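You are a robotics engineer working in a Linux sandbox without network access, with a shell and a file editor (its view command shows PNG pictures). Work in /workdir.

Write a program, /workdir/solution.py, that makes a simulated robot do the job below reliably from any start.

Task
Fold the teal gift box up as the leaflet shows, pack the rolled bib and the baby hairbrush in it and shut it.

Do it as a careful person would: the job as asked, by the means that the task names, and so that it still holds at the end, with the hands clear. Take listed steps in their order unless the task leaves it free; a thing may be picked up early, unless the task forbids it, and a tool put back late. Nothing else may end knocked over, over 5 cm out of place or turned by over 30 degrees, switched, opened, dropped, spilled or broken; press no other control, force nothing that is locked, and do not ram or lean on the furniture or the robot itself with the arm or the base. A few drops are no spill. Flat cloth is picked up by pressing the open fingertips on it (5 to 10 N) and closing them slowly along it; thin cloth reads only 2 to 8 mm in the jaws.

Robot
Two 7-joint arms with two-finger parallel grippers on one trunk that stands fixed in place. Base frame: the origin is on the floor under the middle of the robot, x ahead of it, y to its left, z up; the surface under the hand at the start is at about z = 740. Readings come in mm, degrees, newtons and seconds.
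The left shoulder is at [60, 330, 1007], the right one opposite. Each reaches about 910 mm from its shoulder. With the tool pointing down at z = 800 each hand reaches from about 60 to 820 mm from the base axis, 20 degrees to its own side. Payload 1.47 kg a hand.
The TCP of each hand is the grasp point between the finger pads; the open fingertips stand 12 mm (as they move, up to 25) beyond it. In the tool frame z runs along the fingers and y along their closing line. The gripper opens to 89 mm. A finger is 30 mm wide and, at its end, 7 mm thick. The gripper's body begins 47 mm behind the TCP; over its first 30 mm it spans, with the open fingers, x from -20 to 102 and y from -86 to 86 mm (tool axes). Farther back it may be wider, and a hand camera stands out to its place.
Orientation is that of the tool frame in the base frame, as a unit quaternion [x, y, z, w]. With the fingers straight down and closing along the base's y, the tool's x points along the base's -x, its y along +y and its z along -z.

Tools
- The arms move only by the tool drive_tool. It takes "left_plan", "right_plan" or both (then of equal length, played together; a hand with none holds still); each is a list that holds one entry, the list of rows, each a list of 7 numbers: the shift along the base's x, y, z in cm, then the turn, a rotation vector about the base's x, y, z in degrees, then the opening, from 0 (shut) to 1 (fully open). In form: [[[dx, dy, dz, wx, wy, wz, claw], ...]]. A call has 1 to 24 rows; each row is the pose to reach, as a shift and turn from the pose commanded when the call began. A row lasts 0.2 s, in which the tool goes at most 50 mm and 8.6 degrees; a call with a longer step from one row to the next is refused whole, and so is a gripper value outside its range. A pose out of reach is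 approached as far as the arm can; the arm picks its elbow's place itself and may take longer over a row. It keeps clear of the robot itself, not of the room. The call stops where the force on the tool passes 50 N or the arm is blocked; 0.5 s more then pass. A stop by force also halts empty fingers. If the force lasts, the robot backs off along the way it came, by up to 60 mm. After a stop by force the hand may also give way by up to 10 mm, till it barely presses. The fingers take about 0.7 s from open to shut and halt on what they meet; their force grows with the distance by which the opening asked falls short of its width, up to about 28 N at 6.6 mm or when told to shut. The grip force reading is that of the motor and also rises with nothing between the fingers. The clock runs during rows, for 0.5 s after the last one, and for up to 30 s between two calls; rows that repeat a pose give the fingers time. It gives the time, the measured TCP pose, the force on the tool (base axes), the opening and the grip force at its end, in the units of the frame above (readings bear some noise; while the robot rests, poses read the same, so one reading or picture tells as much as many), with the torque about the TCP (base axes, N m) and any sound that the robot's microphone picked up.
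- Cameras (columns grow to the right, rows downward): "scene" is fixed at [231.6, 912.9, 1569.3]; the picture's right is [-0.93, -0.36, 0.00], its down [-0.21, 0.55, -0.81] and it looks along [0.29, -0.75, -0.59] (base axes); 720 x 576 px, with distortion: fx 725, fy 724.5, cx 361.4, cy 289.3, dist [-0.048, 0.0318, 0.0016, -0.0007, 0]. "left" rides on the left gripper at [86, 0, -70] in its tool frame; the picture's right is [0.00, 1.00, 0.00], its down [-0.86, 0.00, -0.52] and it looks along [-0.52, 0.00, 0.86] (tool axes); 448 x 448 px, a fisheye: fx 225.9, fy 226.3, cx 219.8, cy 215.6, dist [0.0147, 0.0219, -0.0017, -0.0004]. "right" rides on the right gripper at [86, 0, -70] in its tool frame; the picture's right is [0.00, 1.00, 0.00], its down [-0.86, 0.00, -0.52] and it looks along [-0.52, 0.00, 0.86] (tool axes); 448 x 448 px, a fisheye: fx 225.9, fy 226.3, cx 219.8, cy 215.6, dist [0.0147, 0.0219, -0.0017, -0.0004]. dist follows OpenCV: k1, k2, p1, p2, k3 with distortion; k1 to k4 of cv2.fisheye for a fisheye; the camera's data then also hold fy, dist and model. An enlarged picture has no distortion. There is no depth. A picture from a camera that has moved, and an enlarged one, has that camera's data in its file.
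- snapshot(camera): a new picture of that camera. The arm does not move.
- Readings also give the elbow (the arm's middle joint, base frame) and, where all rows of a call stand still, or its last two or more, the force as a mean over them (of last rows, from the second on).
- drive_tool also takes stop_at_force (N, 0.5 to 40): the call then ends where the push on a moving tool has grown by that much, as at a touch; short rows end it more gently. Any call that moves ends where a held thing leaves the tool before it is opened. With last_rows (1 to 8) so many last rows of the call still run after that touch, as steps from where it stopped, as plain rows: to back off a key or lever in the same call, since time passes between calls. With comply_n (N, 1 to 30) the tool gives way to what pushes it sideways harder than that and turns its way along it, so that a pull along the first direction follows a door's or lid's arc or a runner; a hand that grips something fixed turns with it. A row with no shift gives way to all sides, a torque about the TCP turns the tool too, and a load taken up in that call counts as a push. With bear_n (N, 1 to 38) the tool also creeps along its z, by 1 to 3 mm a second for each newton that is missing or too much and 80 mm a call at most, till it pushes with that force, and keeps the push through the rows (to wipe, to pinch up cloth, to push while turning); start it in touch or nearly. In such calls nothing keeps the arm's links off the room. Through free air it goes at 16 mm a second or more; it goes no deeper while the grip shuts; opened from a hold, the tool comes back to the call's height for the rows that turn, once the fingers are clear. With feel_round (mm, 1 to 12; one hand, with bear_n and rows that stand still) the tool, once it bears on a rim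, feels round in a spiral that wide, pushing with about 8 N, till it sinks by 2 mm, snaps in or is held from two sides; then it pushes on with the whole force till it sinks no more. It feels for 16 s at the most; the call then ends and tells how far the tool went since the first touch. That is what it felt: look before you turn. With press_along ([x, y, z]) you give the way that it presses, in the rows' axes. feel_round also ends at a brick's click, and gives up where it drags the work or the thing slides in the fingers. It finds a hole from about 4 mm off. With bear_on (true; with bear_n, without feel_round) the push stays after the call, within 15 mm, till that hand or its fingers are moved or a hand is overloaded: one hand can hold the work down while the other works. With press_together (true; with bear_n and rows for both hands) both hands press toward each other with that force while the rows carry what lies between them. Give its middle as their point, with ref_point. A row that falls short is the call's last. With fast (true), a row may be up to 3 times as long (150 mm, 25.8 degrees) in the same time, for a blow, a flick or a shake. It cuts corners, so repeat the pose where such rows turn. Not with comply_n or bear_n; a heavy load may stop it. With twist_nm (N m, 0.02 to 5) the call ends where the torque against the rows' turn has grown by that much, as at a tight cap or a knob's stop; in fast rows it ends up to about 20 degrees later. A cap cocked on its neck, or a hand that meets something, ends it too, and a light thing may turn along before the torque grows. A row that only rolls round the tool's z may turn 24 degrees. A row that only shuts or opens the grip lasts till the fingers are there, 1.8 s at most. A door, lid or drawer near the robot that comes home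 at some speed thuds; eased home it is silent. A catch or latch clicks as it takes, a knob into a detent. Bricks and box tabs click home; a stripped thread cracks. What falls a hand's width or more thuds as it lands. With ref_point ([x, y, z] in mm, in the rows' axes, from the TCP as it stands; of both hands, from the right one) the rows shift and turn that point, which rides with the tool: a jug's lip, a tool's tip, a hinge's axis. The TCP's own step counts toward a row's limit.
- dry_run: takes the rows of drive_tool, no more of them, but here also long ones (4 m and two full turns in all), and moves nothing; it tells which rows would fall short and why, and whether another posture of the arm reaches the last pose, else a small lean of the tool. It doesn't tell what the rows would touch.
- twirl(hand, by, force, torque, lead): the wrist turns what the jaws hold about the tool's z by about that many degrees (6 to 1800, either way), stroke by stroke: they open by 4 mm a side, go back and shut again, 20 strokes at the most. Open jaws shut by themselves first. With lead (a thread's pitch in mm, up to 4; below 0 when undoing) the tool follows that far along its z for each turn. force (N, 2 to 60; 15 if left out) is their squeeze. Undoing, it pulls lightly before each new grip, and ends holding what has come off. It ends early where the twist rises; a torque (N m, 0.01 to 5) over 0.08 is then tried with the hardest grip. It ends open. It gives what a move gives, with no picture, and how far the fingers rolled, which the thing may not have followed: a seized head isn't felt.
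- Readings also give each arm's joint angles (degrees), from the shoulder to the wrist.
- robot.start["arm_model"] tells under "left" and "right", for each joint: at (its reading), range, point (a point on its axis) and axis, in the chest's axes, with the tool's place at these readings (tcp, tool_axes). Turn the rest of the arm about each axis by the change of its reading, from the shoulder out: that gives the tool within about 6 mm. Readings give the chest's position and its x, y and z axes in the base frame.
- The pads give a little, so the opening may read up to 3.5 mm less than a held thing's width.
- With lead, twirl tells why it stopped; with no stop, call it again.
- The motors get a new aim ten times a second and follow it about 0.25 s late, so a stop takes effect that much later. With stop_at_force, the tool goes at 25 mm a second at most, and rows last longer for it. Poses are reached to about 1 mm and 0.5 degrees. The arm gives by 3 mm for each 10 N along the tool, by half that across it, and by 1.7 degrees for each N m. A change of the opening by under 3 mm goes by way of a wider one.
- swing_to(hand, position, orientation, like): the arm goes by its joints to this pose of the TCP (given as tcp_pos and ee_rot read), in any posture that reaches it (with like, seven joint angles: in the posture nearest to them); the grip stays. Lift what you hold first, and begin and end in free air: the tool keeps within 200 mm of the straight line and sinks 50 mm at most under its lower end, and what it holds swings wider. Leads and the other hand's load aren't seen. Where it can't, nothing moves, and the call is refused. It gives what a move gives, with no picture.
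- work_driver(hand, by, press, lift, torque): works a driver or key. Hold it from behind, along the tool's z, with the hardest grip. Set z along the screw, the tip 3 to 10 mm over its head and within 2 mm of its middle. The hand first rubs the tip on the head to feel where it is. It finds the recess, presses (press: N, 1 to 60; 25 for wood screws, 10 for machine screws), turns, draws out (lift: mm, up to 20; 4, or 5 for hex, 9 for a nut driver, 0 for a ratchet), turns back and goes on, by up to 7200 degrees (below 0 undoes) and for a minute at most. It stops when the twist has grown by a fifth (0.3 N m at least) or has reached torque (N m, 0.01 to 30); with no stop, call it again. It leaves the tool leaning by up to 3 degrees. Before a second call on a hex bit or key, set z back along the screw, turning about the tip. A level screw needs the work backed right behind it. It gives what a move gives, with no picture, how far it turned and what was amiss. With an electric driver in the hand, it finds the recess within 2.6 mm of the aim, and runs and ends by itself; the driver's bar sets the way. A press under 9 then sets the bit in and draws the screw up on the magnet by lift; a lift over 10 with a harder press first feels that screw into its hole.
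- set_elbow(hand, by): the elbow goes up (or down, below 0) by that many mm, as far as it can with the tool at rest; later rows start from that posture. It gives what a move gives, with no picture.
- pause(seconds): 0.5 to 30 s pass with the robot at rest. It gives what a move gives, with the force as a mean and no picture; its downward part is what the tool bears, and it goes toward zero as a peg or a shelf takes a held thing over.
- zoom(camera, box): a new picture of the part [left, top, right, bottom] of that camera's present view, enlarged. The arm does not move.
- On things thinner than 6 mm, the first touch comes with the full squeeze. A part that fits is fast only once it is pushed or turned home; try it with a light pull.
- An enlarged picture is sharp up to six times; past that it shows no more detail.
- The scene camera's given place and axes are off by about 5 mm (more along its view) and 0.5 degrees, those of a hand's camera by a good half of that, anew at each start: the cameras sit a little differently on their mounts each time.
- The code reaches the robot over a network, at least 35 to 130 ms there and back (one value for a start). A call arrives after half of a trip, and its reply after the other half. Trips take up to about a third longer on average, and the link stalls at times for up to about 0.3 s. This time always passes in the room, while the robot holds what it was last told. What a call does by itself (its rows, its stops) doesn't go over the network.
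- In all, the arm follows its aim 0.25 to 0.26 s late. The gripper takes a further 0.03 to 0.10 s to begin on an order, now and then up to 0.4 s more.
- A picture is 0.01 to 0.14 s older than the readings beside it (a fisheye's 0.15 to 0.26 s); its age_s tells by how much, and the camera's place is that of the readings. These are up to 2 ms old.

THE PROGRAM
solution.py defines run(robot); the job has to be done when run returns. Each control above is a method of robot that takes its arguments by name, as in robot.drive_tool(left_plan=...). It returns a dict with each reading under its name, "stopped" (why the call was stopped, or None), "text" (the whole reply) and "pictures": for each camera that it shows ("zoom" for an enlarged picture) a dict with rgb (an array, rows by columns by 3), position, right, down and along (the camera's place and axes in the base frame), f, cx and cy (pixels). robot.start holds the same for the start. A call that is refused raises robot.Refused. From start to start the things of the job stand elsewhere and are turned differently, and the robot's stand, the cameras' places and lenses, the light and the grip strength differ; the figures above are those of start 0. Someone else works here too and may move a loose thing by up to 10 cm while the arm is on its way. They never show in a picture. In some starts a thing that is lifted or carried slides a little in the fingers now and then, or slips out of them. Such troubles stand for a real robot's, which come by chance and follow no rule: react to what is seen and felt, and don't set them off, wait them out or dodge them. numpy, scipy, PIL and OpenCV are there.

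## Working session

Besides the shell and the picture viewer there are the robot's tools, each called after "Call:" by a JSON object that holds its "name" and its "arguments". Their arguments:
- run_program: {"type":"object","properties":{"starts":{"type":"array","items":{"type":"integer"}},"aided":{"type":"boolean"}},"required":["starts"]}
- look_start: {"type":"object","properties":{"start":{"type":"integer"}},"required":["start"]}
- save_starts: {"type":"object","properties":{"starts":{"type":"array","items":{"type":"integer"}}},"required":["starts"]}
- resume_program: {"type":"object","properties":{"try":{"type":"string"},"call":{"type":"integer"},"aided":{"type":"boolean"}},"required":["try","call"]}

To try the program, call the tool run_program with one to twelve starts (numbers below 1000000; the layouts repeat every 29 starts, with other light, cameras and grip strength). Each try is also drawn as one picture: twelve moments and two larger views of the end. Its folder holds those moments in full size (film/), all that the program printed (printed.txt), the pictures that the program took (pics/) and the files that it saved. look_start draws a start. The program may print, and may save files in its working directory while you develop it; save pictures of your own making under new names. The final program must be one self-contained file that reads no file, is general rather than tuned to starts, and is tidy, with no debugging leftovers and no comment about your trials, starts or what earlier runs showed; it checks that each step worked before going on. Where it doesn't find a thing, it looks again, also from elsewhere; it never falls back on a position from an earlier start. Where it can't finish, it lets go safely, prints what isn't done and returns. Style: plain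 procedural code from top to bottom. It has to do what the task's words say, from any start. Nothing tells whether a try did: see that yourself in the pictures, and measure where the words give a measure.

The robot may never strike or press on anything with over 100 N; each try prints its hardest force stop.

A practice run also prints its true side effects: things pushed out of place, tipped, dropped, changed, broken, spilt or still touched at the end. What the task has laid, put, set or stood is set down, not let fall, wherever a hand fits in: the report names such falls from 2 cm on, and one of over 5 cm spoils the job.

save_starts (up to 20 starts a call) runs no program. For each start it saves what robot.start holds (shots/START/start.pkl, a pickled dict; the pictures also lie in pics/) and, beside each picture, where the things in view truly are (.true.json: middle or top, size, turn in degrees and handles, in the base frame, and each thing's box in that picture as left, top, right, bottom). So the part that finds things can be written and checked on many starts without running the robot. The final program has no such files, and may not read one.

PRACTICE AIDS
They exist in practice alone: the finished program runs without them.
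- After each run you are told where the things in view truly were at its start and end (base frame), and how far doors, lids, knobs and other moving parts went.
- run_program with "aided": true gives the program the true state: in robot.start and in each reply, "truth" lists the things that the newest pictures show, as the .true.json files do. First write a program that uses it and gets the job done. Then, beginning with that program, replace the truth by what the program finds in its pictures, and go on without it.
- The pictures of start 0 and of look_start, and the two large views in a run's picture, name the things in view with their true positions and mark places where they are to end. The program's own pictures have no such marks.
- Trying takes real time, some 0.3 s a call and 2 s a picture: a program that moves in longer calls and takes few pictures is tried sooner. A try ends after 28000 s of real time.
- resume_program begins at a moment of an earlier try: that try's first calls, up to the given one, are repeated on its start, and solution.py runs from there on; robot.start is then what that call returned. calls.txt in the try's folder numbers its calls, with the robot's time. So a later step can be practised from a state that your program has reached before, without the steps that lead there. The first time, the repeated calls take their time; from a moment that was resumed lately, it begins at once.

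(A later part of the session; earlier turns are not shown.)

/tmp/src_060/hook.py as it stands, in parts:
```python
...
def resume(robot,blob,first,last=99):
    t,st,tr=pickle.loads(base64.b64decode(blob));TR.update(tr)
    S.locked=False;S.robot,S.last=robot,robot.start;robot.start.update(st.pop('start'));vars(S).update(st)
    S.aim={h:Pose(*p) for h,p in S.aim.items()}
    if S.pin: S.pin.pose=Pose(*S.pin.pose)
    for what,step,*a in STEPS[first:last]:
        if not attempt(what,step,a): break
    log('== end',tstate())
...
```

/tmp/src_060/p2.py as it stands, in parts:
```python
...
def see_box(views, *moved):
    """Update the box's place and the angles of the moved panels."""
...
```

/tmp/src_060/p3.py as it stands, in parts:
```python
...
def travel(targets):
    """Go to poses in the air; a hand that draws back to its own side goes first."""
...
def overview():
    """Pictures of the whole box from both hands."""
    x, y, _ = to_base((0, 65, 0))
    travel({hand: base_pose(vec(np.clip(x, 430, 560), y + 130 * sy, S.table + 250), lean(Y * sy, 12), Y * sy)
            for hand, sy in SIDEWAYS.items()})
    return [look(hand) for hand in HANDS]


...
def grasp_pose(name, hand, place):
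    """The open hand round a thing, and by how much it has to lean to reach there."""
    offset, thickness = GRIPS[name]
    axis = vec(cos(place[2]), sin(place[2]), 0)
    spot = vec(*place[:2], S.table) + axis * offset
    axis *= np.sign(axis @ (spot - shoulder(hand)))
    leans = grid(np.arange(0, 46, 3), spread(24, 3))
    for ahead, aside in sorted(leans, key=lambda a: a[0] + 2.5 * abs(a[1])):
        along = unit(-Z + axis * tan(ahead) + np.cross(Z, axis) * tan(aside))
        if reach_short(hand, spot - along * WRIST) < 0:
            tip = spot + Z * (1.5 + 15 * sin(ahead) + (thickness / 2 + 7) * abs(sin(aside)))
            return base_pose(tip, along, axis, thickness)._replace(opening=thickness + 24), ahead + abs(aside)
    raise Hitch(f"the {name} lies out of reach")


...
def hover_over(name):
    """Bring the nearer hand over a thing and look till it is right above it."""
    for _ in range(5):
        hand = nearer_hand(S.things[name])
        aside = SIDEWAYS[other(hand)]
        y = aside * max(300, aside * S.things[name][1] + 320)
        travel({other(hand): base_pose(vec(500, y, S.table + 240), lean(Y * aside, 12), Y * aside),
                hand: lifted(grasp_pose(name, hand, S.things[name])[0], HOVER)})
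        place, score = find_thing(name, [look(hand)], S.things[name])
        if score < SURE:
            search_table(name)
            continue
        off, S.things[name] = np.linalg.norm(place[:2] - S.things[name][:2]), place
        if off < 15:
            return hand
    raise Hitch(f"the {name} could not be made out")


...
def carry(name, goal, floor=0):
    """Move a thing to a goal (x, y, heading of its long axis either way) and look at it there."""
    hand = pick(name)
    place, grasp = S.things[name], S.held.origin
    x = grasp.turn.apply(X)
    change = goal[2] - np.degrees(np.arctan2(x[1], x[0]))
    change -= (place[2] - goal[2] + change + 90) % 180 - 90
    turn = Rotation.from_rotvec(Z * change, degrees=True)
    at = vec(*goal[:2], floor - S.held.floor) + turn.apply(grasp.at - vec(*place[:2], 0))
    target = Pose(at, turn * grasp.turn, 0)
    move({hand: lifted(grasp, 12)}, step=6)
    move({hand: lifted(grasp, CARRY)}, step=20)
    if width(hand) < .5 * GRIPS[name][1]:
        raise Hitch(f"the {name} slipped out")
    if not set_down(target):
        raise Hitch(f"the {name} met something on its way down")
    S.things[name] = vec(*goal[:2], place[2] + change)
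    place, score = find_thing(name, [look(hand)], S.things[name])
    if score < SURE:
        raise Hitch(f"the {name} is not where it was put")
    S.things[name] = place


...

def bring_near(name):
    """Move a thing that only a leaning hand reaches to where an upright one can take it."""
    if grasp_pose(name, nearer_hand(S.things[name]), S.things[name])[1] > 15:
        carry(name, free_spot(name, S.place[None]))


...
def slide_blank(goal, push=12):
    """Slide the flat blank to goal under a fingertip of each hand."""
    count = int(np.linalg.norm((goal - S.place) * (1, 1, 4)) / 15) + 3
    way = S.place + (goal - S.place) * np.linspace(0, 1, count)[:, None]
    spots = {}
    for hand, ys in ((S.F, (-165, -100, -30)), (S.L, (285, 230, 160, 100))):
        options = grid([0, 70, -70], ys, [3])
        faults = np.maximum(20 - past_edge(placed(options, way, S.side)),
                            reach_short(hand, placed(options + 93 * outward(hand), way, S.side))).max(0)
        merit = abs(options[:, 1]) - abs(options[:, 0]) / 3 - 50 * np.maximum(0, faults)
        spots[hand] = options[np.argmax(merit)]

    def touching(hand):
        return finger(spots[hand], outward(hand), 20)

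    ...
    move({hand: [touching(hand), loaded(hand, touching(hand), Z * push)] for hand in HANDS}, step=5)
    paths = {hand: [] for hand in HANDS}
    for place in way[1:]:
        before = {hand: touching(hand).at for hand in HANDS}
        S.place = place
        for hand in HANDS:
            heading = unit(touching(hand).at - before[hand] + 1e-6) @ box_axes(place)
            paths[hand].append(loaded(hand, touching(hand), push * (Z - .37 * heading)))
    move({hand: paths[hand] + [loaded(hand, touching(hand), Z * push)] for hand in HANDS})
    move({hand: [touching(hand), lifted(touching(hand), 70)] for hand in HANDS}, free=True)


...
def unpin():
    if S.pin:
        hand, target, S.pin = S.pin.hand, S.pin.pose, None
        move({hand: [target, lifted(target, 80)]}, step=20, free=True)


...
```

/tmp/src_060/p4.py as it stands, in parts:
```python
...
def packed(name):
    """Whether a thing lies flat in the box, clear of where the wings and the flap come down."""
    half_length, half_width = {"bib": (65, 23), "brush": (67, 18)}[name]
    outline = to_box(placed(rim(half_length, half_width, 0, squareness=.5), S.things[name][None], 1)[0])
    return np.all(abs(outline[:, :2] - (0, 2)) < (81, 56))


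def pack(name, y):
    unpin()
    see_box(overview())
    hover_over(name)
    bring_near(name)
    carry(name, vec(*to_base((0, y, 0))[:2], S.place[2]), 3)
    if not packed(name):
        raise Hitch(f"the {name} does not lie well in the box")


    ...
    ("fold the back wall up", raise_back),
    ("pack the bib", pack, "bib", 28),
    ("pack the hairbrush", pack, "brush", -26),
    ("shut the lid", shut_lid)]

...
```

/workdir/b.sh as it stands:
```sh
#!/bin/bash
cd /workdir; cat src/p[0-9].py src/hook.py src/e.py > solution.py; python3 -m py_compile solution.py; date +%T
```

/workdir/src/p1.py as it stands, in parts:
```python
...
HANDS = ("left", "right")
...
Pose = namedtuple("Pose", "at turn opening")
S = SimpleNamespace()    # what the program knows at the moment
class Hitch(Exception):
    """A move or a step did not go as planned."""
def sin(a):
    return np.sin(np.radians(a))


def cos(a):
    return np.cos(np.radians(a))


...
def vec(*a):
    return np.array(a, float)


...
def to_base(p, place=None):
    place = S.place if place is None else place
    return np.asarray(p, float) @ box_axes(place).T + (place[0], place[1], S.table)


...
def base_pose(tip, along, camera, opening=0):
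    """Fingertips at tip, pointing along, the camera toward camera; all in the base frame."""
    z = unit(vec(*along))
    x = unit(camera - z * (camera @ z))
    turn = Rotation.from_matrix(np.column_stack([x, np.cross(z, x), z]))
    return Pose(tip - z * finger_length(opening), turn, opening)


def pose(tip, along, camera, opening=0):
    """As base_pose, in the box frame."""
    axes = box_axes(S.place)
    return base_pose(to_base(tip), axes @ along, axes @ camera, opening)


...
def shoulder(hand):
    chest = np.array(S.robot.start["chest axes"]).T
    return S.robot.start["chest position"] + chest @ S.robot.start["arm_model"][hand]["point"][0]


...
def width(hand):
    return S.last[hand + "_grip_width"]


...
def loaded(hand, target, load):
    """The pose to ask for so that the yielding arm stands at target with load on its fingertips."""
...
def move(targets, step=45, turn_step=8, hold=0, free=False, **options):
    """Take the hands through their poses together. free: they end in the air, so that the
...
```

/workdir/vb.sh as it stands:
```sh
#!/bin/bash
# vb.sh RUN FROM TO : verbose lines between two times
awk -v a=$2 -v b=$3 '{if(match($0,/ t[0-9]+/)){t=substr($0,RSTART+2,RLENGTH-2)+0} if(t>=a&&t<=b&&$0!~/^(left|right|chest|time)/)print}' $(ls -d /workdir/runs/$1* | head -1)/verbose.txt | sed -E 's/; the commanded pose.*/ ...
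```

View /workdir/runs/061_start6/film.png

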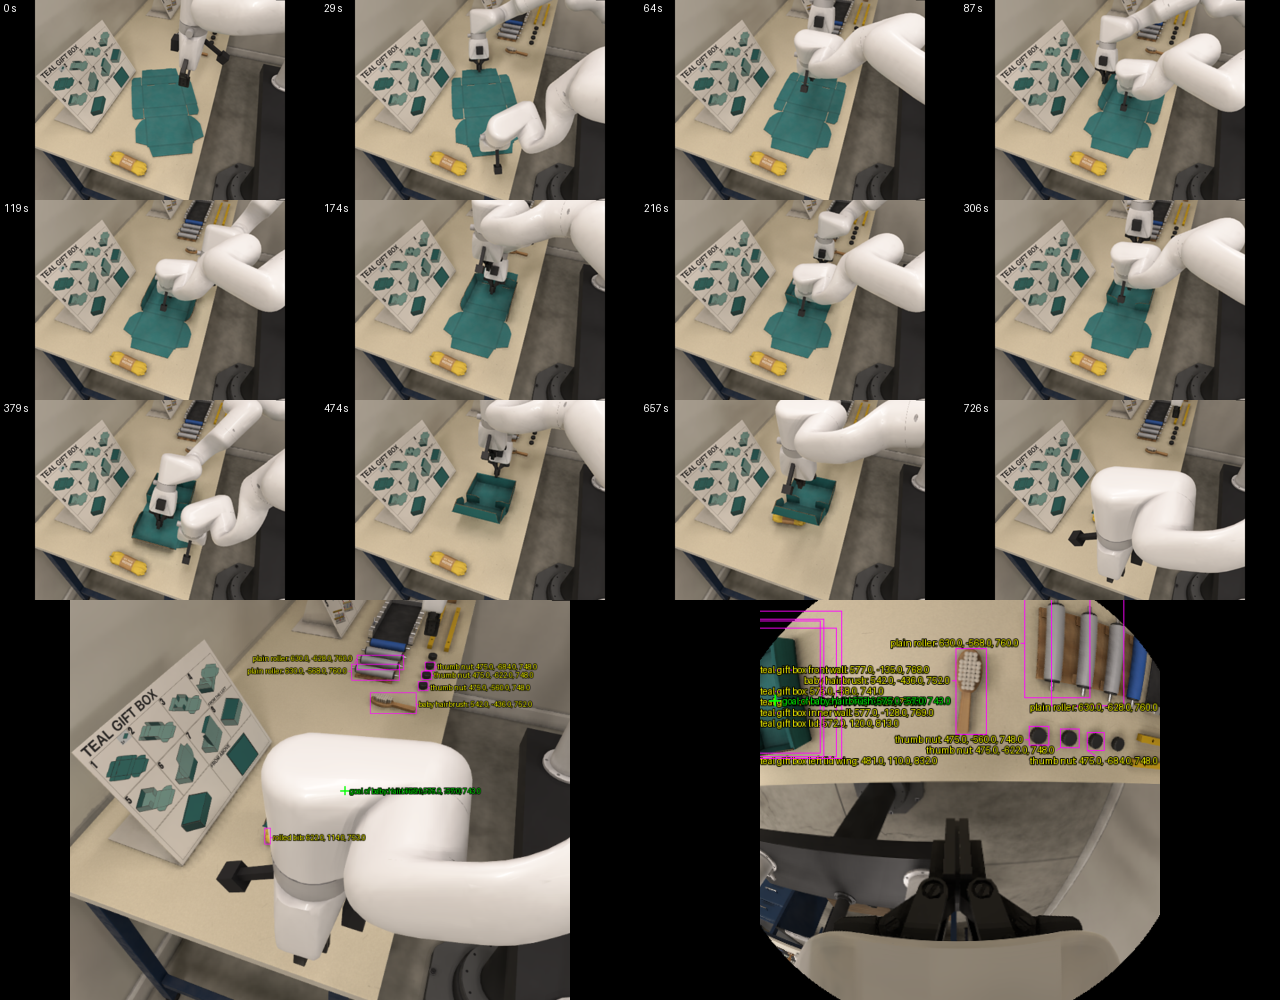

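```bash
cd /workdir && for s in 7 12; do echo "## $s"; sed -n '/== 1 /,/== 2 /p' runs/061_start$s/verbose.txt | cut -c1-150 | grep -v '^# Could' | head -48; done
```

```text
## 7
== 1 bring the blank and the things within reach t14.3 |box 1 -1 1 y0.2 t0 
overview:745 t21|F 49.3 -54.9 249.7 F -0 -0 0|L -48.6 185.6 251.4 F 1 0 0 |box 1 -1 1 y0.2 t0 
  see(arrange) t21 [468.7 -45.3 -22.6] n1268 mis 0/3665 0/3780 err -1.5 0.1 y-0.6 
  find bib [577.6 291.1 228.4] 0.42 err [ 25.6 -34.9] 55
  find brush [ 682.2 -207.4   60.1] 0.95 err [-3.8 -1.4] 0
  choose [508. -60.   0.] [] edge 332.0 0.0 1435
slide_blank:932 t24|F -2.2 -165.9 89.8 F 1 -0 1|L -1.8 283.3 85.8 F -0 -1 0 |box 1 -0 1 y0.6 t0 
  see(slide_blank) t24 [468.4 -45.1 -22.5] n914 mis 0/3532 0/3247 err -1.9 0.2 y-0.5 
slide_blank:936 t26|F 3.5 -164.5 11.2 F -1 -1 1|L 0.6 284.4 12.6 F 0 0 1 |box 2 -0 1 y0.5 t0 
slide_blank:937 t27|F -0.4 -165.3 7.5 F 1 -2 13|L -0.5 286.8 7.5 F -0 0 11 |box 2 -0 2 y0.5 t0 
   ! stopped in row 3 (right hand): the force on the tool passed its limit at 50 N (the readings are from after the stop); the commande
slide_blank:945 t28|F -90.1 -143.2 7.9 F -0 -0 0|L 60.6 283.8 8.1 F -1 0 1 |box -36 14 2 y-20.0 t0 
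back_off:1408 t30|F -90.2 -143.4 7.9 F 1 0 1|L 61.0 284.4 227.1 F -1 0 0 |box -35 14 1 y-20.0 t0 
back_off:1408 t33|F -90.1 -142.2 228.3 F -1 0 -0|L 60.8 284.5 226.7 F -0 0 0 |box -35 14 1 y-20.0 t0 
overview:745 t35|F 0.3 -65.0 248.2 F 0 0 -0|L -1.9 193.7 251.8 F -0 -0 0 |box -35 14 1 y-20.0 t0 
  see(arrange) t35 [505.8 -60.5  -0.7] n250 mis 320/3777 561/3855 err 33.0 -14.1 y19.3 
  see(arrange) t35 [471.8 -45.3 -20.1] n1354 mis 0/3859 0/3607 err -1.4 0.2 y-0.1 
  find bib [594.6 276.3 255. ] 0.22 err [ 42.6 -49.7] 82
  find brush [ 682.1 -206.9   60.7] 0.95 err [-3.9 -0.9] 1
  choose [508. -60.   0.] [] edge 332.0 0.0 1435
slide_blank:932 t38|F -1.6 -169.1 88.0 F 0 0 -0|L 1.1 286.0 84.5 F -1 -0 0 |box 1 -0 1 y0.1 t0 
  see(slide_blank) t38 [471.4 -44.8 -20.2] n852 mis 0/3424 0/3141 err -1.9 0.5 y-0.2 
slide_blank:936 t39|F 1.0 -162.5 13.7 F 0 -0 -0|L -0.3 286.0 12.9 F 0 0 -0 |box 2 -1 1 y0.2 t0 
slide_blank:937 t41|F 0.5 -165.0 7.7 F -1 -2 18|L 0.1 284.8 7.7 F -0 -1 11 |box 2 -1 1 y0.2 t0 
   ! stopped in row 2 (right hand): the force on the tool passed its limit at 50 N (the readings are from after the stop); the commande
slide_blank:945 t42|F -86.8 -142.5 7.9 F 0 -0 1|L 57.1 283.2 8.0 F -0 0 1 |box -35 14 1 y-18.0 t0 
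back_off:1408 t44|F -86.8 -142.8 7.9 F -1 -0 1|L 57.4 283.6 227.1 F -0 0 0 |box -35 14 1 y-18.0 t0 
back_off:1408 t47|F -87.7 -144.3 228.7 F 0 -0 -0|L 57.3 283.4 226.8 F -0 -1 0 |box -35 14 1 y-18.0 t0 
overview:745 t48|F 1.1 -63.1 248.3 F -0 -0 -0|L -0.6 193.8 250.3 F 1 0 -1 |box -35 14 1 y-18.0 t0 
  see(arrange) t48 [505.  -60.3   0.1] n256 mis 316/3777 564/3875 err 32.0 -14.3 y18.1 
  see(arrange) t48 [472.5 -45.4 -18.9] n1370 mis 0/3884 0/3635 err -0.7 0.4 y-0.9 
  find bib [589.  347.6 118.5] 0.27 err [37.  21.6] -55
  find brush [ 681.5 -207.7   60.7] 0.95 err [-4.5 -1.7] 1
  choose [508. -60.   0.] [] edge 332.0 0.0 1435
slide_blank:932 t51|F -0.9 -167.2 88.9 F 0 1 0|L -1.2 284.8 86.3 F 1 -0 0 |box 1 -0 1 y0.9 t0 
  see(slide_blank) t51 [472.1 -45.3 -18.8] n856 mis 0/3474 0/3213 err -1.0 0.3 y-0.8 
slide_blank:936 t53|F 1.7 -164.1 11.5 F -0 -1 -1|L 0.8 286.8 12.8 F 0 1 -0 |box 1 -0 1 y0.8 t0 
slide_blank:937 t54|F -0.1 -164.8 7.6 F 0 1 11|L 0.0 283.7 7.8 F 1 -0 9 |box 1 1 2 y0.8 t0 
slide_blank:945 t57|F -2.0 -165.8 7.8 F -1 -1 11|L 1.5 286.6 7.6 F 3 2 11 |box -18 6 2 y-6.0 t0 
slide_blank:946 t58|F -0.8 -164.4 76.7 F -0 -0 -0|L 0.6 285.1 77.6 F -0 -1 -0 |box -18 6 1 y-6.0 t0 
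overview:745 t60|F 1.6 -64.2 250.7 F -0 1 -1|L -0.4 194.8 250.4 F -0 0 -1 |box -18 6 1 y-6.0 t0 
  see(arrange) t60 [489.  -53.7  -6. ] n1550 mis 0/3848 0/3742 err -1.0 0.2 y0.0 
  find bib [588.5 347.8 119.4] 0.27 err [36.5 21.8] -54
  find brush [ 682.  -207.    60.9] 0.95 err [-4. -1.] 1
  choose [508. -60.   0.] [] edge 332.0 0.0 1435
slide_blank:932 t63|F -0.7 -166.9 87.6 F -0 -2 -0|L -0.0 285.5 88.6 F -0 -1 0 |box 1 -0 1 y-0.0 t0 
  see(slide_blank) t63 [488.4 -53.6  -6.1] n920 mis 0/3436 0/3234 err -1.6 0.3 y-0.1 
slide_blank:936 t64|F -0.1 -165.3 12.2 F 1 0 -0|L 0.7 283.9 12.9 F 0 -0 1 |box 2 -0 1 y0.1 t0 
## 12
== 1 bring the blank and the things within reach t14.6 |box -1 -0 1 y0.1 t0 
overview:745 t22|F -75.5 -194.7 260.1 F -0 -0 0|L 78.3 169.4 250.3 F 0 1 -1 |box -1 -0 1 y0.1 t0 
overview:745 t25|F -77.9 -38.7 250.0 F 0 0 0|L 78.3 169.3 250.3 F 1 -0 0 |box -1 -0 1 y0.1 t0 
  see(arrange) t25 [502.8  -9.6  36.9] n1256 mis 0/3614 0/3898 err 0.1 0.4 y-0.1 
  find bib [ 536.1 -387.9  289.9] 0.20 err [  69.1 -751.9] -74
  find brush [ 618.7 -293.8   25.2] 0.51 err [-3.3 15.2] -4
  choose [508. -20.   0.] [] edge 333.0 0.005 1364
slide_blank:932 t28|F -0.7 -163.6 87.2 F 0 1 -1|L 70.6 285.6 86.8 F -0 -0 -0 |box -0 -0 1 y0.1 t0 
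  see(slide_blank) t28 [502.4  -8.8  37.1] n726 mis 0/3229 0/3679 err 0.2 1.4 y0.1 
slide_blank:936 t30|F 0.6 -166.1 12.6 F -0 0 0|L 69.8 285.2 12.7 F 0 -0 1 |box -0 -1 1 y-0.1 t0 
slide_blank:937 t31|F -0.5 -164.5 7.6 F 0 1 10|L 69.9 284.9 7.7 F 1 2 16 |box -0 -1 2 y-0.1 t0 
   ! stopped in row 8 (left hand): the force on the tool passed its limit at 50 N (the readings are from after the stop); the commanded
slide_blank:945 t33|F 46.9 -155.5 8.3 F -0 0 1|L -18.0 297.6 5.1 F -3 1 6 |box -6 0 2 y20.0 t0 
back_off:1408 t36|F 46.3 -170.5 226.6 F -0 0 1|L -18.0 297.7 5.1 F -0 1 2 |box -6 0 2 y20.0 t0 
back_off:1408 t38|F 46.6 -170.7 226.2 F -0 0 1|L -18.7 297.7 227.3 F -1 0 0 |box -6 0 2 y20.0 t0 
overview:745 t40|F 1.0 -64.8 251.1 F 0 1 -0|L 0.4 194.4 250.4 F 0 0 1 |box -6 0 2 y20.0 t0 
  see(arrange) t40 [504.8 -19.6   0.7] n152 mis 646/3816 321/4098 err 2.8 0.4 y-19.3 
  see(arrange) t40 [502.4 -19.5  20.2] n1328 mis 0/3628 0/4087 err 0.6 0.3 y0.2 
  find bib [438.8 328.7 308.6] 0.32 err [-28.2 -35.3] -55
  find brush [ 633.4 -287.1   27. ] 0.37 err [11.4 21.9] -2
  choose [508. -20.   0.] [] edge 333.0 0.005 1364
slide_blank:932 t43|F -0.2 -166.3 86.6 F -0 -0 -0|L -1.6 286.2 86.9 F 0 -0 0 |box -1 -0 2 y-0.2 t0 
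  see(slide_blank) t43 [502.4 -19.5  20.3] n730 mis 1/3464 0/3639 err 0.5 0.3 y0.3 
slide_blank:936 t45|F 0.5 -164.1 12.2 F -0 -0 -0|L 1.8 284.5 12.4 F 0 0 0 |box -1 -0 2 y-0.3 t0 
slide_blank:937 t47|F -1.1 -165.8 7.7 F 1 0 9|L 0.1 285.1 7.3 F -1 2 15 |box -1 -0 2 y-0.3 t0 
slide_blank:945 t49|F -0.0 -167.3 7.9 F 2 -1 11|L -2.5 286.2 7.6 F -4 1 15 |box 2 -3 2 y6.0 t0 
slide_blank:946 t50|F -0.3 -166.5 78.8 F -0 0 0|L -0.4 284.8 78.0 F 0 -1 0 |box 2 -3 2 y6.0 t0 
overview:745 t52|F -0.1 -64.4 249.4 F 0 -1 -0|L -0.6 195.7 251.1 F -0 -0 -1 |box 2 -3 2 y6.0 t0 
  see(arrange) t52 [510.3 -22.7   5.6] n1562 mis 0/3696 0/4148 err 0.3 0.3 y-0.4 
  find bib [438.9 329.4 132.9] 0.33 err [-28.1 -34.6] -51
  find brush [ 633.6 -286.5   27.8] 0.37 err [11.6 22.5] -1
  choose [510.3 -22.7   5.6] [] edge 333.0 0.005 1364
== 2 fold the far side up t52.5 |box -0 -0 2 y0.4 t0 
```

```bash
cd /workdir && python3 - <<'E'
def sub(p,old,new):
    s=open(p).read(); assert s.count(old)==1,(p,old,s.count(old)); open(p,'w').write(s.replace(old,new))
sub('src/p3.py','''    move({hand: paths[hand] + [loaded(hand, touching(hand), Z * push)] for hand in HANDS})
''','''    move({hand: paths[hand] + [loaded(hand, touching(hand), Z * push)] for hand in HANDS})
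''')
sub('src/p3.py','''    count = int(np.linalg.norm((goal - S.place) * (1, 1, 4)) / 15) + 3
''','''    count = int(np.linalg.norm((goal - S.place) * (1, 1, 5)) / 6) + 3
''')
sub('src/p3.py','''        y = aside * max(300, aside * S.things[name][1] + 320)
''','''        y = aside * max(300, aside * S.things[name][1] + 320, aside * S.place[1] + 280)
''')
sub('src/p3.py','''    x = grasp.turn.apply(X)
    change = goal[2] - np.degrees(np.arctan2(x[1], x[0]))
    change -= (place[2] - goal[2] + change + 90) % 180 - 90
''','''    axis = vec(cos(place[2]), sin(place[2]), 0)
    ahead = vec(cos(goal[2]), sin(goal[2]), 0) @ (vec(*goal[:2], 0) - shoulder(hand))
    change = goal[2] - place[2] + 180 * (ahead * (axis @ grasp.turn.apply(X)) < 0)
''')
sub('src/p3.py','''                bring_near(name)
            return
''','''                bring_near(name)
            S.bench = goal
            return
''')
sub('src/p4.py','''def pack(name, y):
    unpin()
    see_box(overview())
    hover_over(name)
    bring_near(name)
    carry(name, vec(*to_base((0, y, 0))[:2], S.place[2]), 3)
    if not packed(name):
''','''def turn_box(angle):
    """Take the box by its front wall and turn it on the table. With the leaning lid toward
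    the robot, the things go in low over the sides instead of high over the lid."""
    def gripping(opening, up=0):
        return pose((0, -73, 34 + up), -Z, X, opening)

    goal = S.bench + (0, 0, angle * S.side)
    unpin()
    see_box(overview())
    travel({S.L: base_pose(vec(500, goal[1] + 280 * S.side, S.table + 240), -Z, Y * S.side),
            S.F: gripping(32, 45)})
    if move({S.F: gripping(32)}, step=15, stop_at_force=6):
        raise Hitch("a finger came down on the box")
    move({S.F: gripping(0)}, hold=3)
    if not 5 < width(S.F) < 16:
        raise Hitch("the front wall is not between the fingers")
    way = []
    for place in np.linspace(S.place, goal, 20)[1:]:
        S.place = place
        way.append(gripping(0))
    move({S.F: way}, hold=1)
    move({S.F: gripping(32)}, hold=2)
    move({S.F: gripping(32, 45)}, free=True)
    see_box(overview())
    if np.linalg.norm(S.place - goal) > 15:
        raise Hitch("the box did not follow the hand")


def pack(name, y):
    hover_over(name)
    bring_near(name)
    see_box(overview())
    carry(name, vec(*to_base((0, y, 0))[:2], S.place[2]), 3)
    see_box(overview())
    if not packed(name):
''')
sub('src/p4.py','''    ("pack the bib", pack, "bib", 28),
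    ("pack the hairbrush", pack, "brush", -26),
''','''    ("turn the lid out of the way", turn_box, 90),
    ("pack the bib", pack, "bib", 28),
    ("pack the hairbrush", pack, "brush", -26),
    ("turn the box back", turn_box, 0),
''')
sub('src/hook.py','''    S.aim={h:Pose(*p) for h,p in S.aim.items()}
''','''    S.aim={h:Pose(*p) for h,p in S.aim.items()}
    if not hasattr(S,'bench'): S.bench=S.place.copy()
''')
E
cat rs.py | head -30; python3 rs.py 061_start6 14
```

```text
# usage: rs.py run_prefix step [last]  -> writes src/e.py for a resume, prints try & call
import sys,glob,base64,re,pickle,os
d=glob.glob('/workdir/runs/%s*'%sys.argv[1])[0];n=int(sys.argv[2]);last=int(sys.argv[3]) if len(sys.argv)>3 else 99
b=open(f'{d}/state{n}.pkl','rb').read()
open('/workdir/src/e.py','w').write('def run(robot): resume(robot,%r,%d,%d)\n'%(base64.b64encode(b).decode(),n,last))
t=float(re.search(r'== %d .*? t([\d.]+)'%n,open(d+'/log.txt').read()).group(1))
L=open(d+'/calls.txt').read().split('\n')
print(os.path.basename(d),t,*[l[:70] for l in L if any(abs(float(x)-t)<.45 for x in re.findall(r'\d+\.\d+',l)[:1])],sep='\n')
os.system('/workdir/b.sh')
01:59:30
061_start6
474.5
242 474.5 s drive_tool
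243 474.6 s snapshot
```

```bash
cd /workdir && python3 - <<'E'
def sub(p,old,new):
    s=open(p).read(); assert s.count(old)==1,(p,old,s.count(old)); open(p,'w').write(s.replace(old,new))
sub('src/p4.py','''    hover_over(name)
    bring_near(name)
    see_box(overview())
    carry(''','''    see_box(overview())
    hover_over(name)
    bring_near(name)
    carry(''')
E
python3 rs.py 061_start6 14
```

```text
01:59:41
061_start6
474.5
242 474.5 s drive_tool
243 474.6 s snapshot
```

Call:
{"name": "resume_program", "arguments": {"try": "061_start6", "call": 243, "aided": true}}

```text
start 6: the program ran to its end; ended at 752 s after 161 calls; force stops 0; side effects: none; picture: runs/062_start6/film.png
truly, at the start (base frame, mm): teal gift box middle [615.0, -50.0, 741.0], turned 25.0 degrees; rolled bib middle [620.0, 327.0, 753.0], turned -6.0 degrees; teal gift box inside top [614.0, -49.0, 743.0], turned 25.0 degrees; baby hairbrush middle [542.0, -436.0, 752.0], turned 175.0 degrees; teal gift box lid middle [528.0, 132.0, 741.0], turned to 0.0 degrees (shut 90.0, open 0.0); teal gift box left lid wing middle [426.0, 87.0, 741.0], turned to 0.0 degrees (shut 90.0, open 0.0); teal gift box lid flap middle [488.0, 216.0, 741.0], turned to 0.0 degrees (shut 90.0, open 0.0); teal gift box back wall middle [570.0, 43.0, 741.0], turned to -0.0 degrees (shut 90.0, open 0.0); teal gift box left back ear middle [460.0, -10.0, 741.0], turned to 0.0 degrees (shut 90.0, open 0.0); teal gift box right lid wing middle [628.0, 183.0, 741.0], turned to 0.0 degrees (shut 90.0, open 0.0); teal gift box left front ear middle [548.0, -195.0, 741.0], turned to -0.0 degrees (shut 90.0, open 0.0); teal gift box left side middle [503.0, -103.0, 741.0], turned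 to 0.0 degrees (shut 90.0, open 0.0); teal gift box right back ear middle [682.0, 95.0, 741.0], turned to 0.0 degrees (shut 90.0, open 0.0); teal gift box right side middle [726.0, 3.0, 741.0], turned to 0.0 degrees (shut 90.0, open 0.0); teal gift box front wall middle [659.0, -143.0, 741.0], turned to -0.0 degrees (shut 90.0, open 0.0); teal gift box wall top middle [672.0, -170.0, 741.0], turned to -0.0 degrees (shut 90.0, open 0.0)
truly, at the end (base frame, mm): teal gift box wall top middle [588.0, -132.0, 795.0], turned to 90.2 degrees (shut 90.0, open 0.0); teal gift box lid middle [582.0, -52.0, 795.0], turned to 91.8 degrees (shut 90.0, open 0.0); teal gift box lid flap middle [587.0, -124.0, 773.0], turned to 87.7 degrees (shut 90.0, open 0.0); teal gift box inner wall middle [587.0, -129.0, 768.0], turned to 89.3 degrees (shut 90.0, open 0.0); teal gift box front wall middle [588.0, -136.0, 768.0], turned to 89.5 degrees (shut 90.0, open 0.0); teal gift box left front ear middle [520.0, -137.0, 768.0], turned to 89.6 degrees (shut 90.0, open 0.0); teal gift box left lid wing middle [490.0, -62.0, 775.0], turned to 90.7 degrees (shut 90.0, open 0.0); teal gift box left side middle [486.0, -66.0, 768.0], turned to 89.2 degrees (shut 90.0, open 0.0); teal gift box back wall middle [576.0, 18.0, 768.0], turned to 88.0 degrees (shut 90.0, open 0.0); teal gift box right side middle [679.0, -52.0, 768.0], turned to 89.2 degrees (shut 90.0, open 0.0); leaflet middle [909.0, 41.0, 873.0], turned -92.0 degrees
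truly, parts that move: teal gift box lid turns from 90 (shut) to 0 (open) degrees: 0 at the start, -5.9 to 91.8 on the way, 91.8 at the end; teal gift box left lid wing turns from 90 (shut) to 0 (open) degrees: 0 at the start, 0 to 160.4 on the way, 90.7 at the end; teal gift box lid flap turns from 90 (shut) to 0 (open) degrees: 0 at the start, -0.1 to 110.5 on the way, 87.7 at the end; teal gift box back wall turns from 90 (shut) to 0 (open) degrees: -0 at the start, -0.3 to 90.7 on the way, 88 at the end; teal gift box left back ear turns from 90 (shut) to 0 (open) degrees: 0 at the start, -17.5 to 165.1 on the way, 92.9 at the end; teal gift box right lid wing turns from 90 (shut) to 0 (open) degrees: 0 at the start, 0 to 163.4 on the way, 92.8 at the end; teal gift box left front ear turns from 90 (shut) to 0 (open) degrees: -0 at the start, -17.6 to 143.5 on the way, 89.6 at the end; teal gift box left side turns from 90 (shut) to 0 (open) degrees: 0 at the start, 0 to 142.5 on the way, 89.2 at the end
```

```bash
cd /workdir && cut -c1-140 runs/062_start6/log.txt | head -70
```

```text
== 14 turn the lid out of the way t474.6 |box -1 -0 1 y-0.5 t0 fw=90 wt=85 iw=94 bw=37 f=59 ns=89 nfe=90 nbe=96 nw=91 fs=89 ffe=90 fbe=95 fw
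  see(turn_box) t480 [576.1 -58.6   1.3] n666 mis 0/2117 0/2263 err 1.1 -0.6 y0.3 bw=35/36 fw=93/94 f=58/59 lid=2/0 nw=91/91
  see(turn_box) t508 [576.9 -59.2  91.3] n664 mis 0/2520 0/2496 err -0.3 -1.9 y-0.7 bw=35/36 fw=97/94 f=57/59 lid=1/-0 nw=91/91
== 15 pack the bib t507.9 |box 0 2 1 y0.7 t0 fw=90 wt=86 iw=93 bw=36 f=59 ns=89 nfe=90 nbe=95 nw=91 fs=89 ffe=90 fbe=94 fw=94
  see(pack) t510 [576.7 -59.   91.3] n660 mis 0/2481 0/2499 err -0.1 -1.7 y-0.7 bw=35/36 fw=99/94 f=56/59 lid=1/-0 nw=92/91
  find bib [616.4 328.1 352.8] 1.00 err [-3.6  1.1] -1
  find bib [615.6 326.8  -3.7] 1.00 err [-4.4 -0.2] 2
  find bib [615.9 329.3  -5.6] 1.00 err [-4.1  2.3] 0
# Could not pack the bib: a hand was stopped in row 12 (left hand): the held thing left the tool; the commanded pose is now the measured one
  find bib [583.1 142.6 135.3] 1.00 err [0.1 3.6] 0
  find brush [598.   95.9 310.1] 0.32 err [ 56.  531.9] -45
  see(pack) t541 [576.5 -58.9  91.4] n654 mis 0/2507 0/2496 err 0.1 -1.5 y-0.6 bw=36/36 fw=99/94 f=57/59 lid=1/-0 nw=92/91
  find bib [582.  142.5 315.1] 1.00 err [-1.   3.5] 0
  find bib [582.1 142.  133.4] 1.00 err [-0.9  3. ] -2
  find bib [579.2 140.2 316.6] 1.00 err [-3.8  1.2] 2
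  find bib [550.3 -59.7 270.7] 1.00 err [2.3 4.3] 1
  see(pack) t576 [576.8 -59.2  91.3] n680 mis 0/2257 0/2248 err -0.2 -1.8 y-0.7 bw=35/36 fw=98/94 f=56/59 lid=1/-0 nw=92/91
== 16 pack the hairbrush t575.5 |box 0 2 1 y0.7 t0 fw=90 wt=86 iw=93 bw=36 f=59 ns=89 nfe=90 nbe=95 nw=91 fs=89 ffe=90 fbe=94 fw=94
  see(pack) t578 [576.8 -59.5  91.2] n688 mis 0/2233 0/2244 err -0.5 -1.7 y-0.8 bw=36/36 fw=99/94 f=55/59 lid=1/-0 nw=92/91
  find brush [ 543.3 -435.4   -3.7] 0.95 err [1.3 0.6] 1
  find brush [ 541.2 -435.4   -3.8] 0.96 err [-0.8  0.6] 1
  find brush [ 542.6 -435.7   -3.6] 0.94 err [0.6 0.3] 1
  find brush [603.8 -57.   90.7] 0.94 err [-0.2 -1. ] -0
  see(pack) t612 [576.6 -59.1  91.3] n658 mis 0/2099 0/2102 err -0.1 -1.6 y-0.7 bw=35/36 fw=98/94 f=56/59 lid=1/-0 nw=91/91
== 17 turn the box back t612.0 |box 0 2 1 y0.7 t0 fw=90 wt=86 iw=93 bw=36 f=59 ns=89 nfe=90 nbe=95 nw=91 fs=89 ffe=90 fbe=94 fw=94
  see(turn_box) t616 [576.6 -59.1  91.3] n664 mis 0/2101 0/2111 err -0.1 -1.6 y-0.7 bw=35/36 fw=98/94 f=56/59 lid=1/-0 nw=92/91
  see(turn_box) t642 [578.8 -56.7   1.9] n684 mis 0/1809 0/1728 err 0.8 0.2 y-0.1 bw=33/35 fw=94/94 f=57/59 lid=3/-0 nw=91/91
== 18 shut the lid t641.8 |box -1 -0 1 y0.1 t0 fw=90 wt=88 iw=92 bw=35 f=59 ns=89 nfe=90 nbe=95 nw=91 fs=89 ffe=90 fbe=94 fw=94
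  lid gap 140 30 10 |box -1 -0 1 y0.1 t0 fw=90 wt=88 iw=92 bw=35 f=59 ns=89 nfe=90 nbe=95 nw=91 fs=89 ffe=90 fbe=94 fw=94
  see(pin) t652 [578.3 -58.2   1.9] n298 mis 0/2739 err 0.3 -1.2 y-0.1 bw=32/35 fw=94/94 f=60/59 lid=8/-0 nw=94/91
  see(pin) t657 [578.2 -58.    1.9] n260 mis 0/2715 err 0.1 -1.0 y-0.1 bw=33/35 fw=95/94 f=60/59 lid=6/-0 nw=94/91
# Could not shut the lid: the lid is jammed
  lid gap 90 50 40 |box 3 -0 1 y2.1 t0 fw=90 wt=90 iw=90 bw=49 lid=40 f=62 ns=89 nfe=90 nbe=95 nw=91 fs=89 ffe=90 fbe=95 fw=94
  see(pin) t702 [581.8 -58.4   4.3] n714 mis 0/4385 err 0.7 -0.5 y0.3 bw=51/49 fw=95/94 f=64/62 lid=38/40 nw=94/91
  see(pin) t706 [581.9 -58.5   4.3] n678 mis 0/4553 err 0.8 -0.5 y0.3 bw=51/49 fw=95/94 f=64/62 lid=37/40 nw=94/91
  lid gap 0 89 91 |box 0 -1 1 y-0.3 t0 fw=90 wt=90 iw=89 bw=88 lid=92 f=88 ns=89 nfe=90 nbe=93 nw=91 fs=89 ffe=90 fbe=93 fw=93
== end |box 0 -1 1 y-0.3 t0 fw=90 wt=90 iw=89 bw=88 lid=92 f=88 ns=89 nfe=90 nbe=93 nw=91 fs=89 ffe=90 fbe=93 fw=93
```

```bash
cd /workdir && ./vb.sh 062_start6 616 690 210 | cut -c1-215 | sed -E 's/ns=89 //; s/fs=89 //; s/nfe=90 //; s/ffe=90 //'
```

```text
overview:745 t616|F -129.4 68.4 249.6 F -0 -1 -1|L 130.4 61.3 250.1 F -0 1 -0 |box 0 2 1 y0.7 t0 fw=90 wt=86 iw=93 bw=36 f=59 nbe=95 nw=91 fbe=94 fw=94
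  see(turn_box) t616 [576.6 -59.1  91.3] n664 mis 0/2101 0/2111 err -0.1 -1.6 y-0.7 bw=35/36 fw=98/94 f=56/59 lid=1/-0 nw=92/91
turn_box:1272 t618|F -129.5 68.4 249.6 F 1 0 0|L 281.4 70.2 241.8 F 0 1 -1 |box 0 2 1 y0.7 t0 fw=90 wt=86 iw=93 bw=36 f=59 nbe=95 nw=91 fbe=94 fw=94
turn_box:1272 t624|F -5.7 -67.6 120.0 F 1 1 0 w31.9|L 281.3 70.3 241.9 F 1 -0 -0 |box 0 2 1 y0.7 t0 fw=90 wt=86 iw=93 bw=36 f=59 nbe=95 nw=91 fbe=94 fw=94
turn_box:1272 t625|F -1.0 -72.0 78.3 F 1 0 -0 w31.9|L 281.4 70.2 241.9 F 0 0 0 |box 0 2 1 y0.7 t0 fw=90 wt=86 iw=93 bw=36 f=59 nbe=95 nw=91 fbe=94 fw=94
turn_box:1274 t628|F 0.7 -73.1 34.4 F 1 -0 -1 w31.9|L 281.3 70.3 241.9 F 0 0 1 |box 0 2 1 y0.7 t0 fw=90 wt=86 iw=93 bw=36 f=59 nbe=95 nw=91 fbe=94 fw=94
turn_box:1276 t629|F 0.5 -73.2 34.3 F -1 -0 -0 w9.4|L 281.3 70.2 241.9 F -0 0 -0 |box 0 1 2 y0.7 t0 fw=90 wt=87 iw=93 bw=36 f=59 nbe=95 nw=91 fbe=94 fw=94
turn_box:1283 t634|F 0.8 -71.9 34.7 F -0 0 -1 w9.4|L -69.7 281.3 241.8 F -0 -0 -0 |box 1 2 2 y0.5 t0 fw=90 wt=88 iw=93 bw=35 f=59 nbe=95 nw=91 fbe=94 fw=94
turn_box:1284 t636|F 1.2 -71.7 35.5 F -1 -0 -1 w31.6|L -69.7 281.4 241.9 F 1 -0 0 |box 1 2 1 y0.5 t0 fw=90 wt=88 iw=92 bw=35 f=59 nbe=95 nw=91 fbe=94 fw=94
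turn_box:1285 t636|F 1.4 -73.2 79.3 F -1 -1 -0 w31.6|L -69.7 281.4 241.9 F -0 0 -1 |box 1 2 1 y0.5 t0 fw=90 wt=88 iw=92 bw=35 f=59 nbe=95 nw=91 fbe=94 fw=94
overview:745 t640|F -18.6 -64.4 251.3 F 0 1 -1|L -69.7 281.4 241.8 F -0 -1 0 |box 1 2 1 y0.5 t0 fw=90 wt=88 iw=92 bw=35 f=59 nbe=95 nw=91 fbe=94 fw=94
overview:745 t642|F -17.8 -64.3 251.0 F 0 0 -0|L -11.5 196.9 250.1 F -0 1 1 |box 1 2 1 y0.5 t0 fw=90 wt=88 iw=92 bw=35 f=59 nbe=95 nw=91 fbe=94 fw=94
  see(turn_box) t642 [578.8 -56.7   1.9] n684 mis 0/1809 0/1728 err 0.8 0.2 y-0.1 bw=33/35 fw=94/94 f=57/59 lid=3/-0 nw=91/91
== 18 shut the lid t641.8 |box -1 -0 1 y0.1 t0 fw=90 wt=88 iw=92 bw=35 f=59 nbe=95 nw=91 fbe=94 fw=94
overview:745 t644|F -20.4 -66.0 250.9 F 1 -1 1|L -12.0 195.0 250.0 F 0 0 0 |box -1 -0 1 y0.1 t0 fw=90 wt=88 iw=92 bw=35 f=59 nbe=95 nw=91 fbe=94 fw=94
overview:745 t645|F -21.0 -63.2 250.1 F 0 0 -0|L -12.0 195.0 250.1 F -1 1 -0 |box -1 -0 1 y0.1 t0 fw=90 wt=88 iw=92 bw=35 f=59 nbe=95 nw=91 fbe=94 fw=94
pin:998 t648|F 1.4 -77.7 115.4 F -0 0 -0|L -11.9 195.0 250.1 F 0 -0 -1 |box -1 -0 1 y0.1 t0 fw=90 wt=88 iw=92 bw=35 f=59 nbe=95 nw=91 fbe=94 fw=94
pin:998 t651|F 1.1 -77.7 115.7 F -0 -0 0|L 1.2 -2.3 217.9 F 1 -1 1 |box -1 -0 1 y0.1 t0 fw=90 wt=88 iw=92 bw=35 f=59 nbe=95 nw=91 fbe=94 fw=94
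inspect:978 t652|F 1.1 -77.3 115.7 F -1 -1 0|L -0.8 -3.4 220.1 F 0 -0 -0 |box -1 -0 1 y0.1 t0 fw=90 wt=88 iw=92 bw=35 f=59 nbe=95 nw=91 fbe=94 fw=94
  see(pin) t652 [578.3 -58.2   1.9] n298 mis 0/2739 err 0.3 -1.2 y-0.1 bw=32/35 fw=94/94 f=60/59 lid=8/-0 nw=94/91
pin:1002 t654|F -3.2 -78.2 60.6 F 0 -0 -0|L -0.1 -2.1 220.1 F -0 -1 0 |box -0 1 1 y0.1 t0 fw=90 wt=88 iw=92 bw=35 f=59 nbe=95 nw=91 fbe=94 fw=94
pin:1004 t655|F 0.4 -77.8 54.0 F -2 -0 17|L -0.4 -1.9 220.4 F 0 -0 -1 |box -0 1 1 y0.1 t0 fw=90 wt=88 iw=92 bw=35 f=59 nbe=95 nw=91 fbe=94 fw=94
inspect:978 t657|F 0.4 -77.8 54.0 F -2 1 15|L -0.4 -3.5 221.1 F -0 -0 0 |box -0 1 1 y0.1 t0 fw=90 wt=88 iw=92 bw=35 f=59 nbe=95 nw=91 fbe=94 fw=94
  see(pin) t657 [578.2 -58.    1.9] n260 mis 0/2715 err 0.1 -1.0 y-0.1 bw=33/35 fw=95/94 f=60/59 lid=6/-0 nw=94/91
stand_lid_up:1330 t660|F 0.7 -78.1 54.0 F -2 0 15|L 1.0 300.8 38.4 F -0 0 0 |box -0 1 1 y0.1 t0 fw=90 wt=88 iw=92 bw=35 f=59 nbe=95 nw=91 fbe=94 fw=94
stand_lid_up:1331 t664|F 1.0 -78.8 54.1 F -2 -1 16|L -1.5 91.1 145.2 F -0 1 -0 |box -0 1 2 y0.1 t0 fw=90 wt=88 iw=92 bw=86 lid=6 f=59 nbe=95 nw=91 fbe=94 fw=94
tuck_lid:1390 t666|F 1.0 -78.9 53.9 F -1 -0 15|L -3.0 58.1 92.3 F -1 1 0 |box -0 1 1 y0.1 t0 fw=90 wt=88 iw=92 bw=91 lid=38 f=59 nbe=95 nw=91 fbe=94 fw=94
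tuck_lid:1392 t668|F 2.1 -95.2 27.8 F -1 -3 0|L -2.2 59.4 91.3 F -0 2 0 |box 3 -3 2 y1.1 t0 fw=90 wt=88 iw=91 bw=91 lid=35 f=59 nbe=95 nw=91 fbe=94 fw=94
tuck_lid:1393 t670|F 2.0 -93.6 28.2 F -1 -2 1|L -2.8 44.4 78.1 F -1 2 2 |box 2 -2 1 y1.1 t0 fw=90 wt=88 iw=91 bw=91 lid=63 f=59 nbe=95 nw=91 fbe=94 fw=94
tuck_lid:1394 t672|F 3.6 -117.2 72.9 F -0 0 0|L -2.8 44.0 78.2 F -0 0 2 |box 2 -3 1 y1.1 t0 fw=90 wt=88 iw=91 bw=91 lid=63 f=59 nbe=95 nw=91 fbe=94 fw=94
tuck_lid:1396 t673|F 1.1 -102.5 70.2 F 1 -0 0|L -2.8 44.0 78.3 F 0 -0 3 |box 2 -3 1 y1.1 t0 fw=90 wt=88 iw=91 bw=91 lid=63 f=59 nbe=95 nw=91 fbe=94 fw=94
tuck_lid:1396 t675|F 1.9 -94.7 66.9 F 1 -3 -0|L -2.8 45.0 79.3 F -2 2 4 |box 2 -3 1 y1.1 t0 fw=90 wt=88 iw=91 bw=90 lid=61 f=70 nbe=95 nw=91 fbe=94 fw=94
tuck_lid:1396 t676|F 2.2 -88.2 65.0 F 2 -3 1|L -2.5 45.5 80.6 F -3 3 7 |box 3 -3 1 y1.1 t0 fw=90 wt=88 iw=91 bw=91 lid=59 f=81 nbe=95 nw=91 fbe=94 fw=94
tuck_lid:1396 t678|F 2.0 -78.3 63.9 F 1 -3 -0|L -2.2 46.1 81.8 F -4 4 9 |box 3 -3 1 y1.1 t0 fw=90 wt=88 iw=91 bw=91 lid=58 f=95 nbe=95 nw=91 fbe=94 fw=94
tuck_lid:1398 t679|F 1.7 -78.7 62.7 F 0 -4 0|L -1.0 44.7 81.0 F -3 6 12 |box 4 -4 1 y1.1 t0 fw=90 wt=88 iw=91 bw=91 lid=58 f=97 nbe=95 nw=91 fbe=94 fw=94
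tuck_lid:1398 t680|F 1.5 -77.6 63.3 F 1 -2 0|L -0.4 42.6 77.6 F -2 3 10 |box 5 -4 1 y1.1 t0 fw=90 wt=88 iw=91 bw=91 lid=63 f=107 nbe=95 nw=91 fbe=95 fw=94
tuck_lid:1398 t681|F 1.5 -78.3 64.0 F -0 -2 0|L -0.3 40.7 72.1 F 1 2 7 |box 5 -4 1 y1.1 t0 fw=90 wt=88 iw=91 bw=90 lid=70 f=110 nbe=95 nw=91 fbe=95 fw=94
tuck_lid:1399 t684|F 1.8 -95.2 28.7 F -0 -4 1|L -0.3 41.6 70.9 F 0 1 5 |box 5 -3 1 y1.1 t0 fw=90 wt=88 iw=91 bw=91 lid=72 f=96 nbe=95 nw=91 fbe=95 fw=94
shut_lid:1408 t686|F 2.1 -95.2 28.8 F 0 -5 -1|L 0.2 41.1 70.2 F -7 7 21 |box 5 -3 1 y1.1 t0 fw=90 wt=89 iw=90 bw=91 lid=72 f=96 nbe=95 nw=91 fbe=95 fw=94
# Could not shut the lid: the lid is jammed
back_off:1437 t689|F 2.0 -92.6 28.7 F 1 1 -1|L 1.3 130.0 229.0 F -0 -1 -1 |box 3 -0 1 y2.1 t0 fw=90 wt=90 iw=90 bw=91 lid=40 f=62 nbe=95 nw=91 fbe=95 fw=94
```

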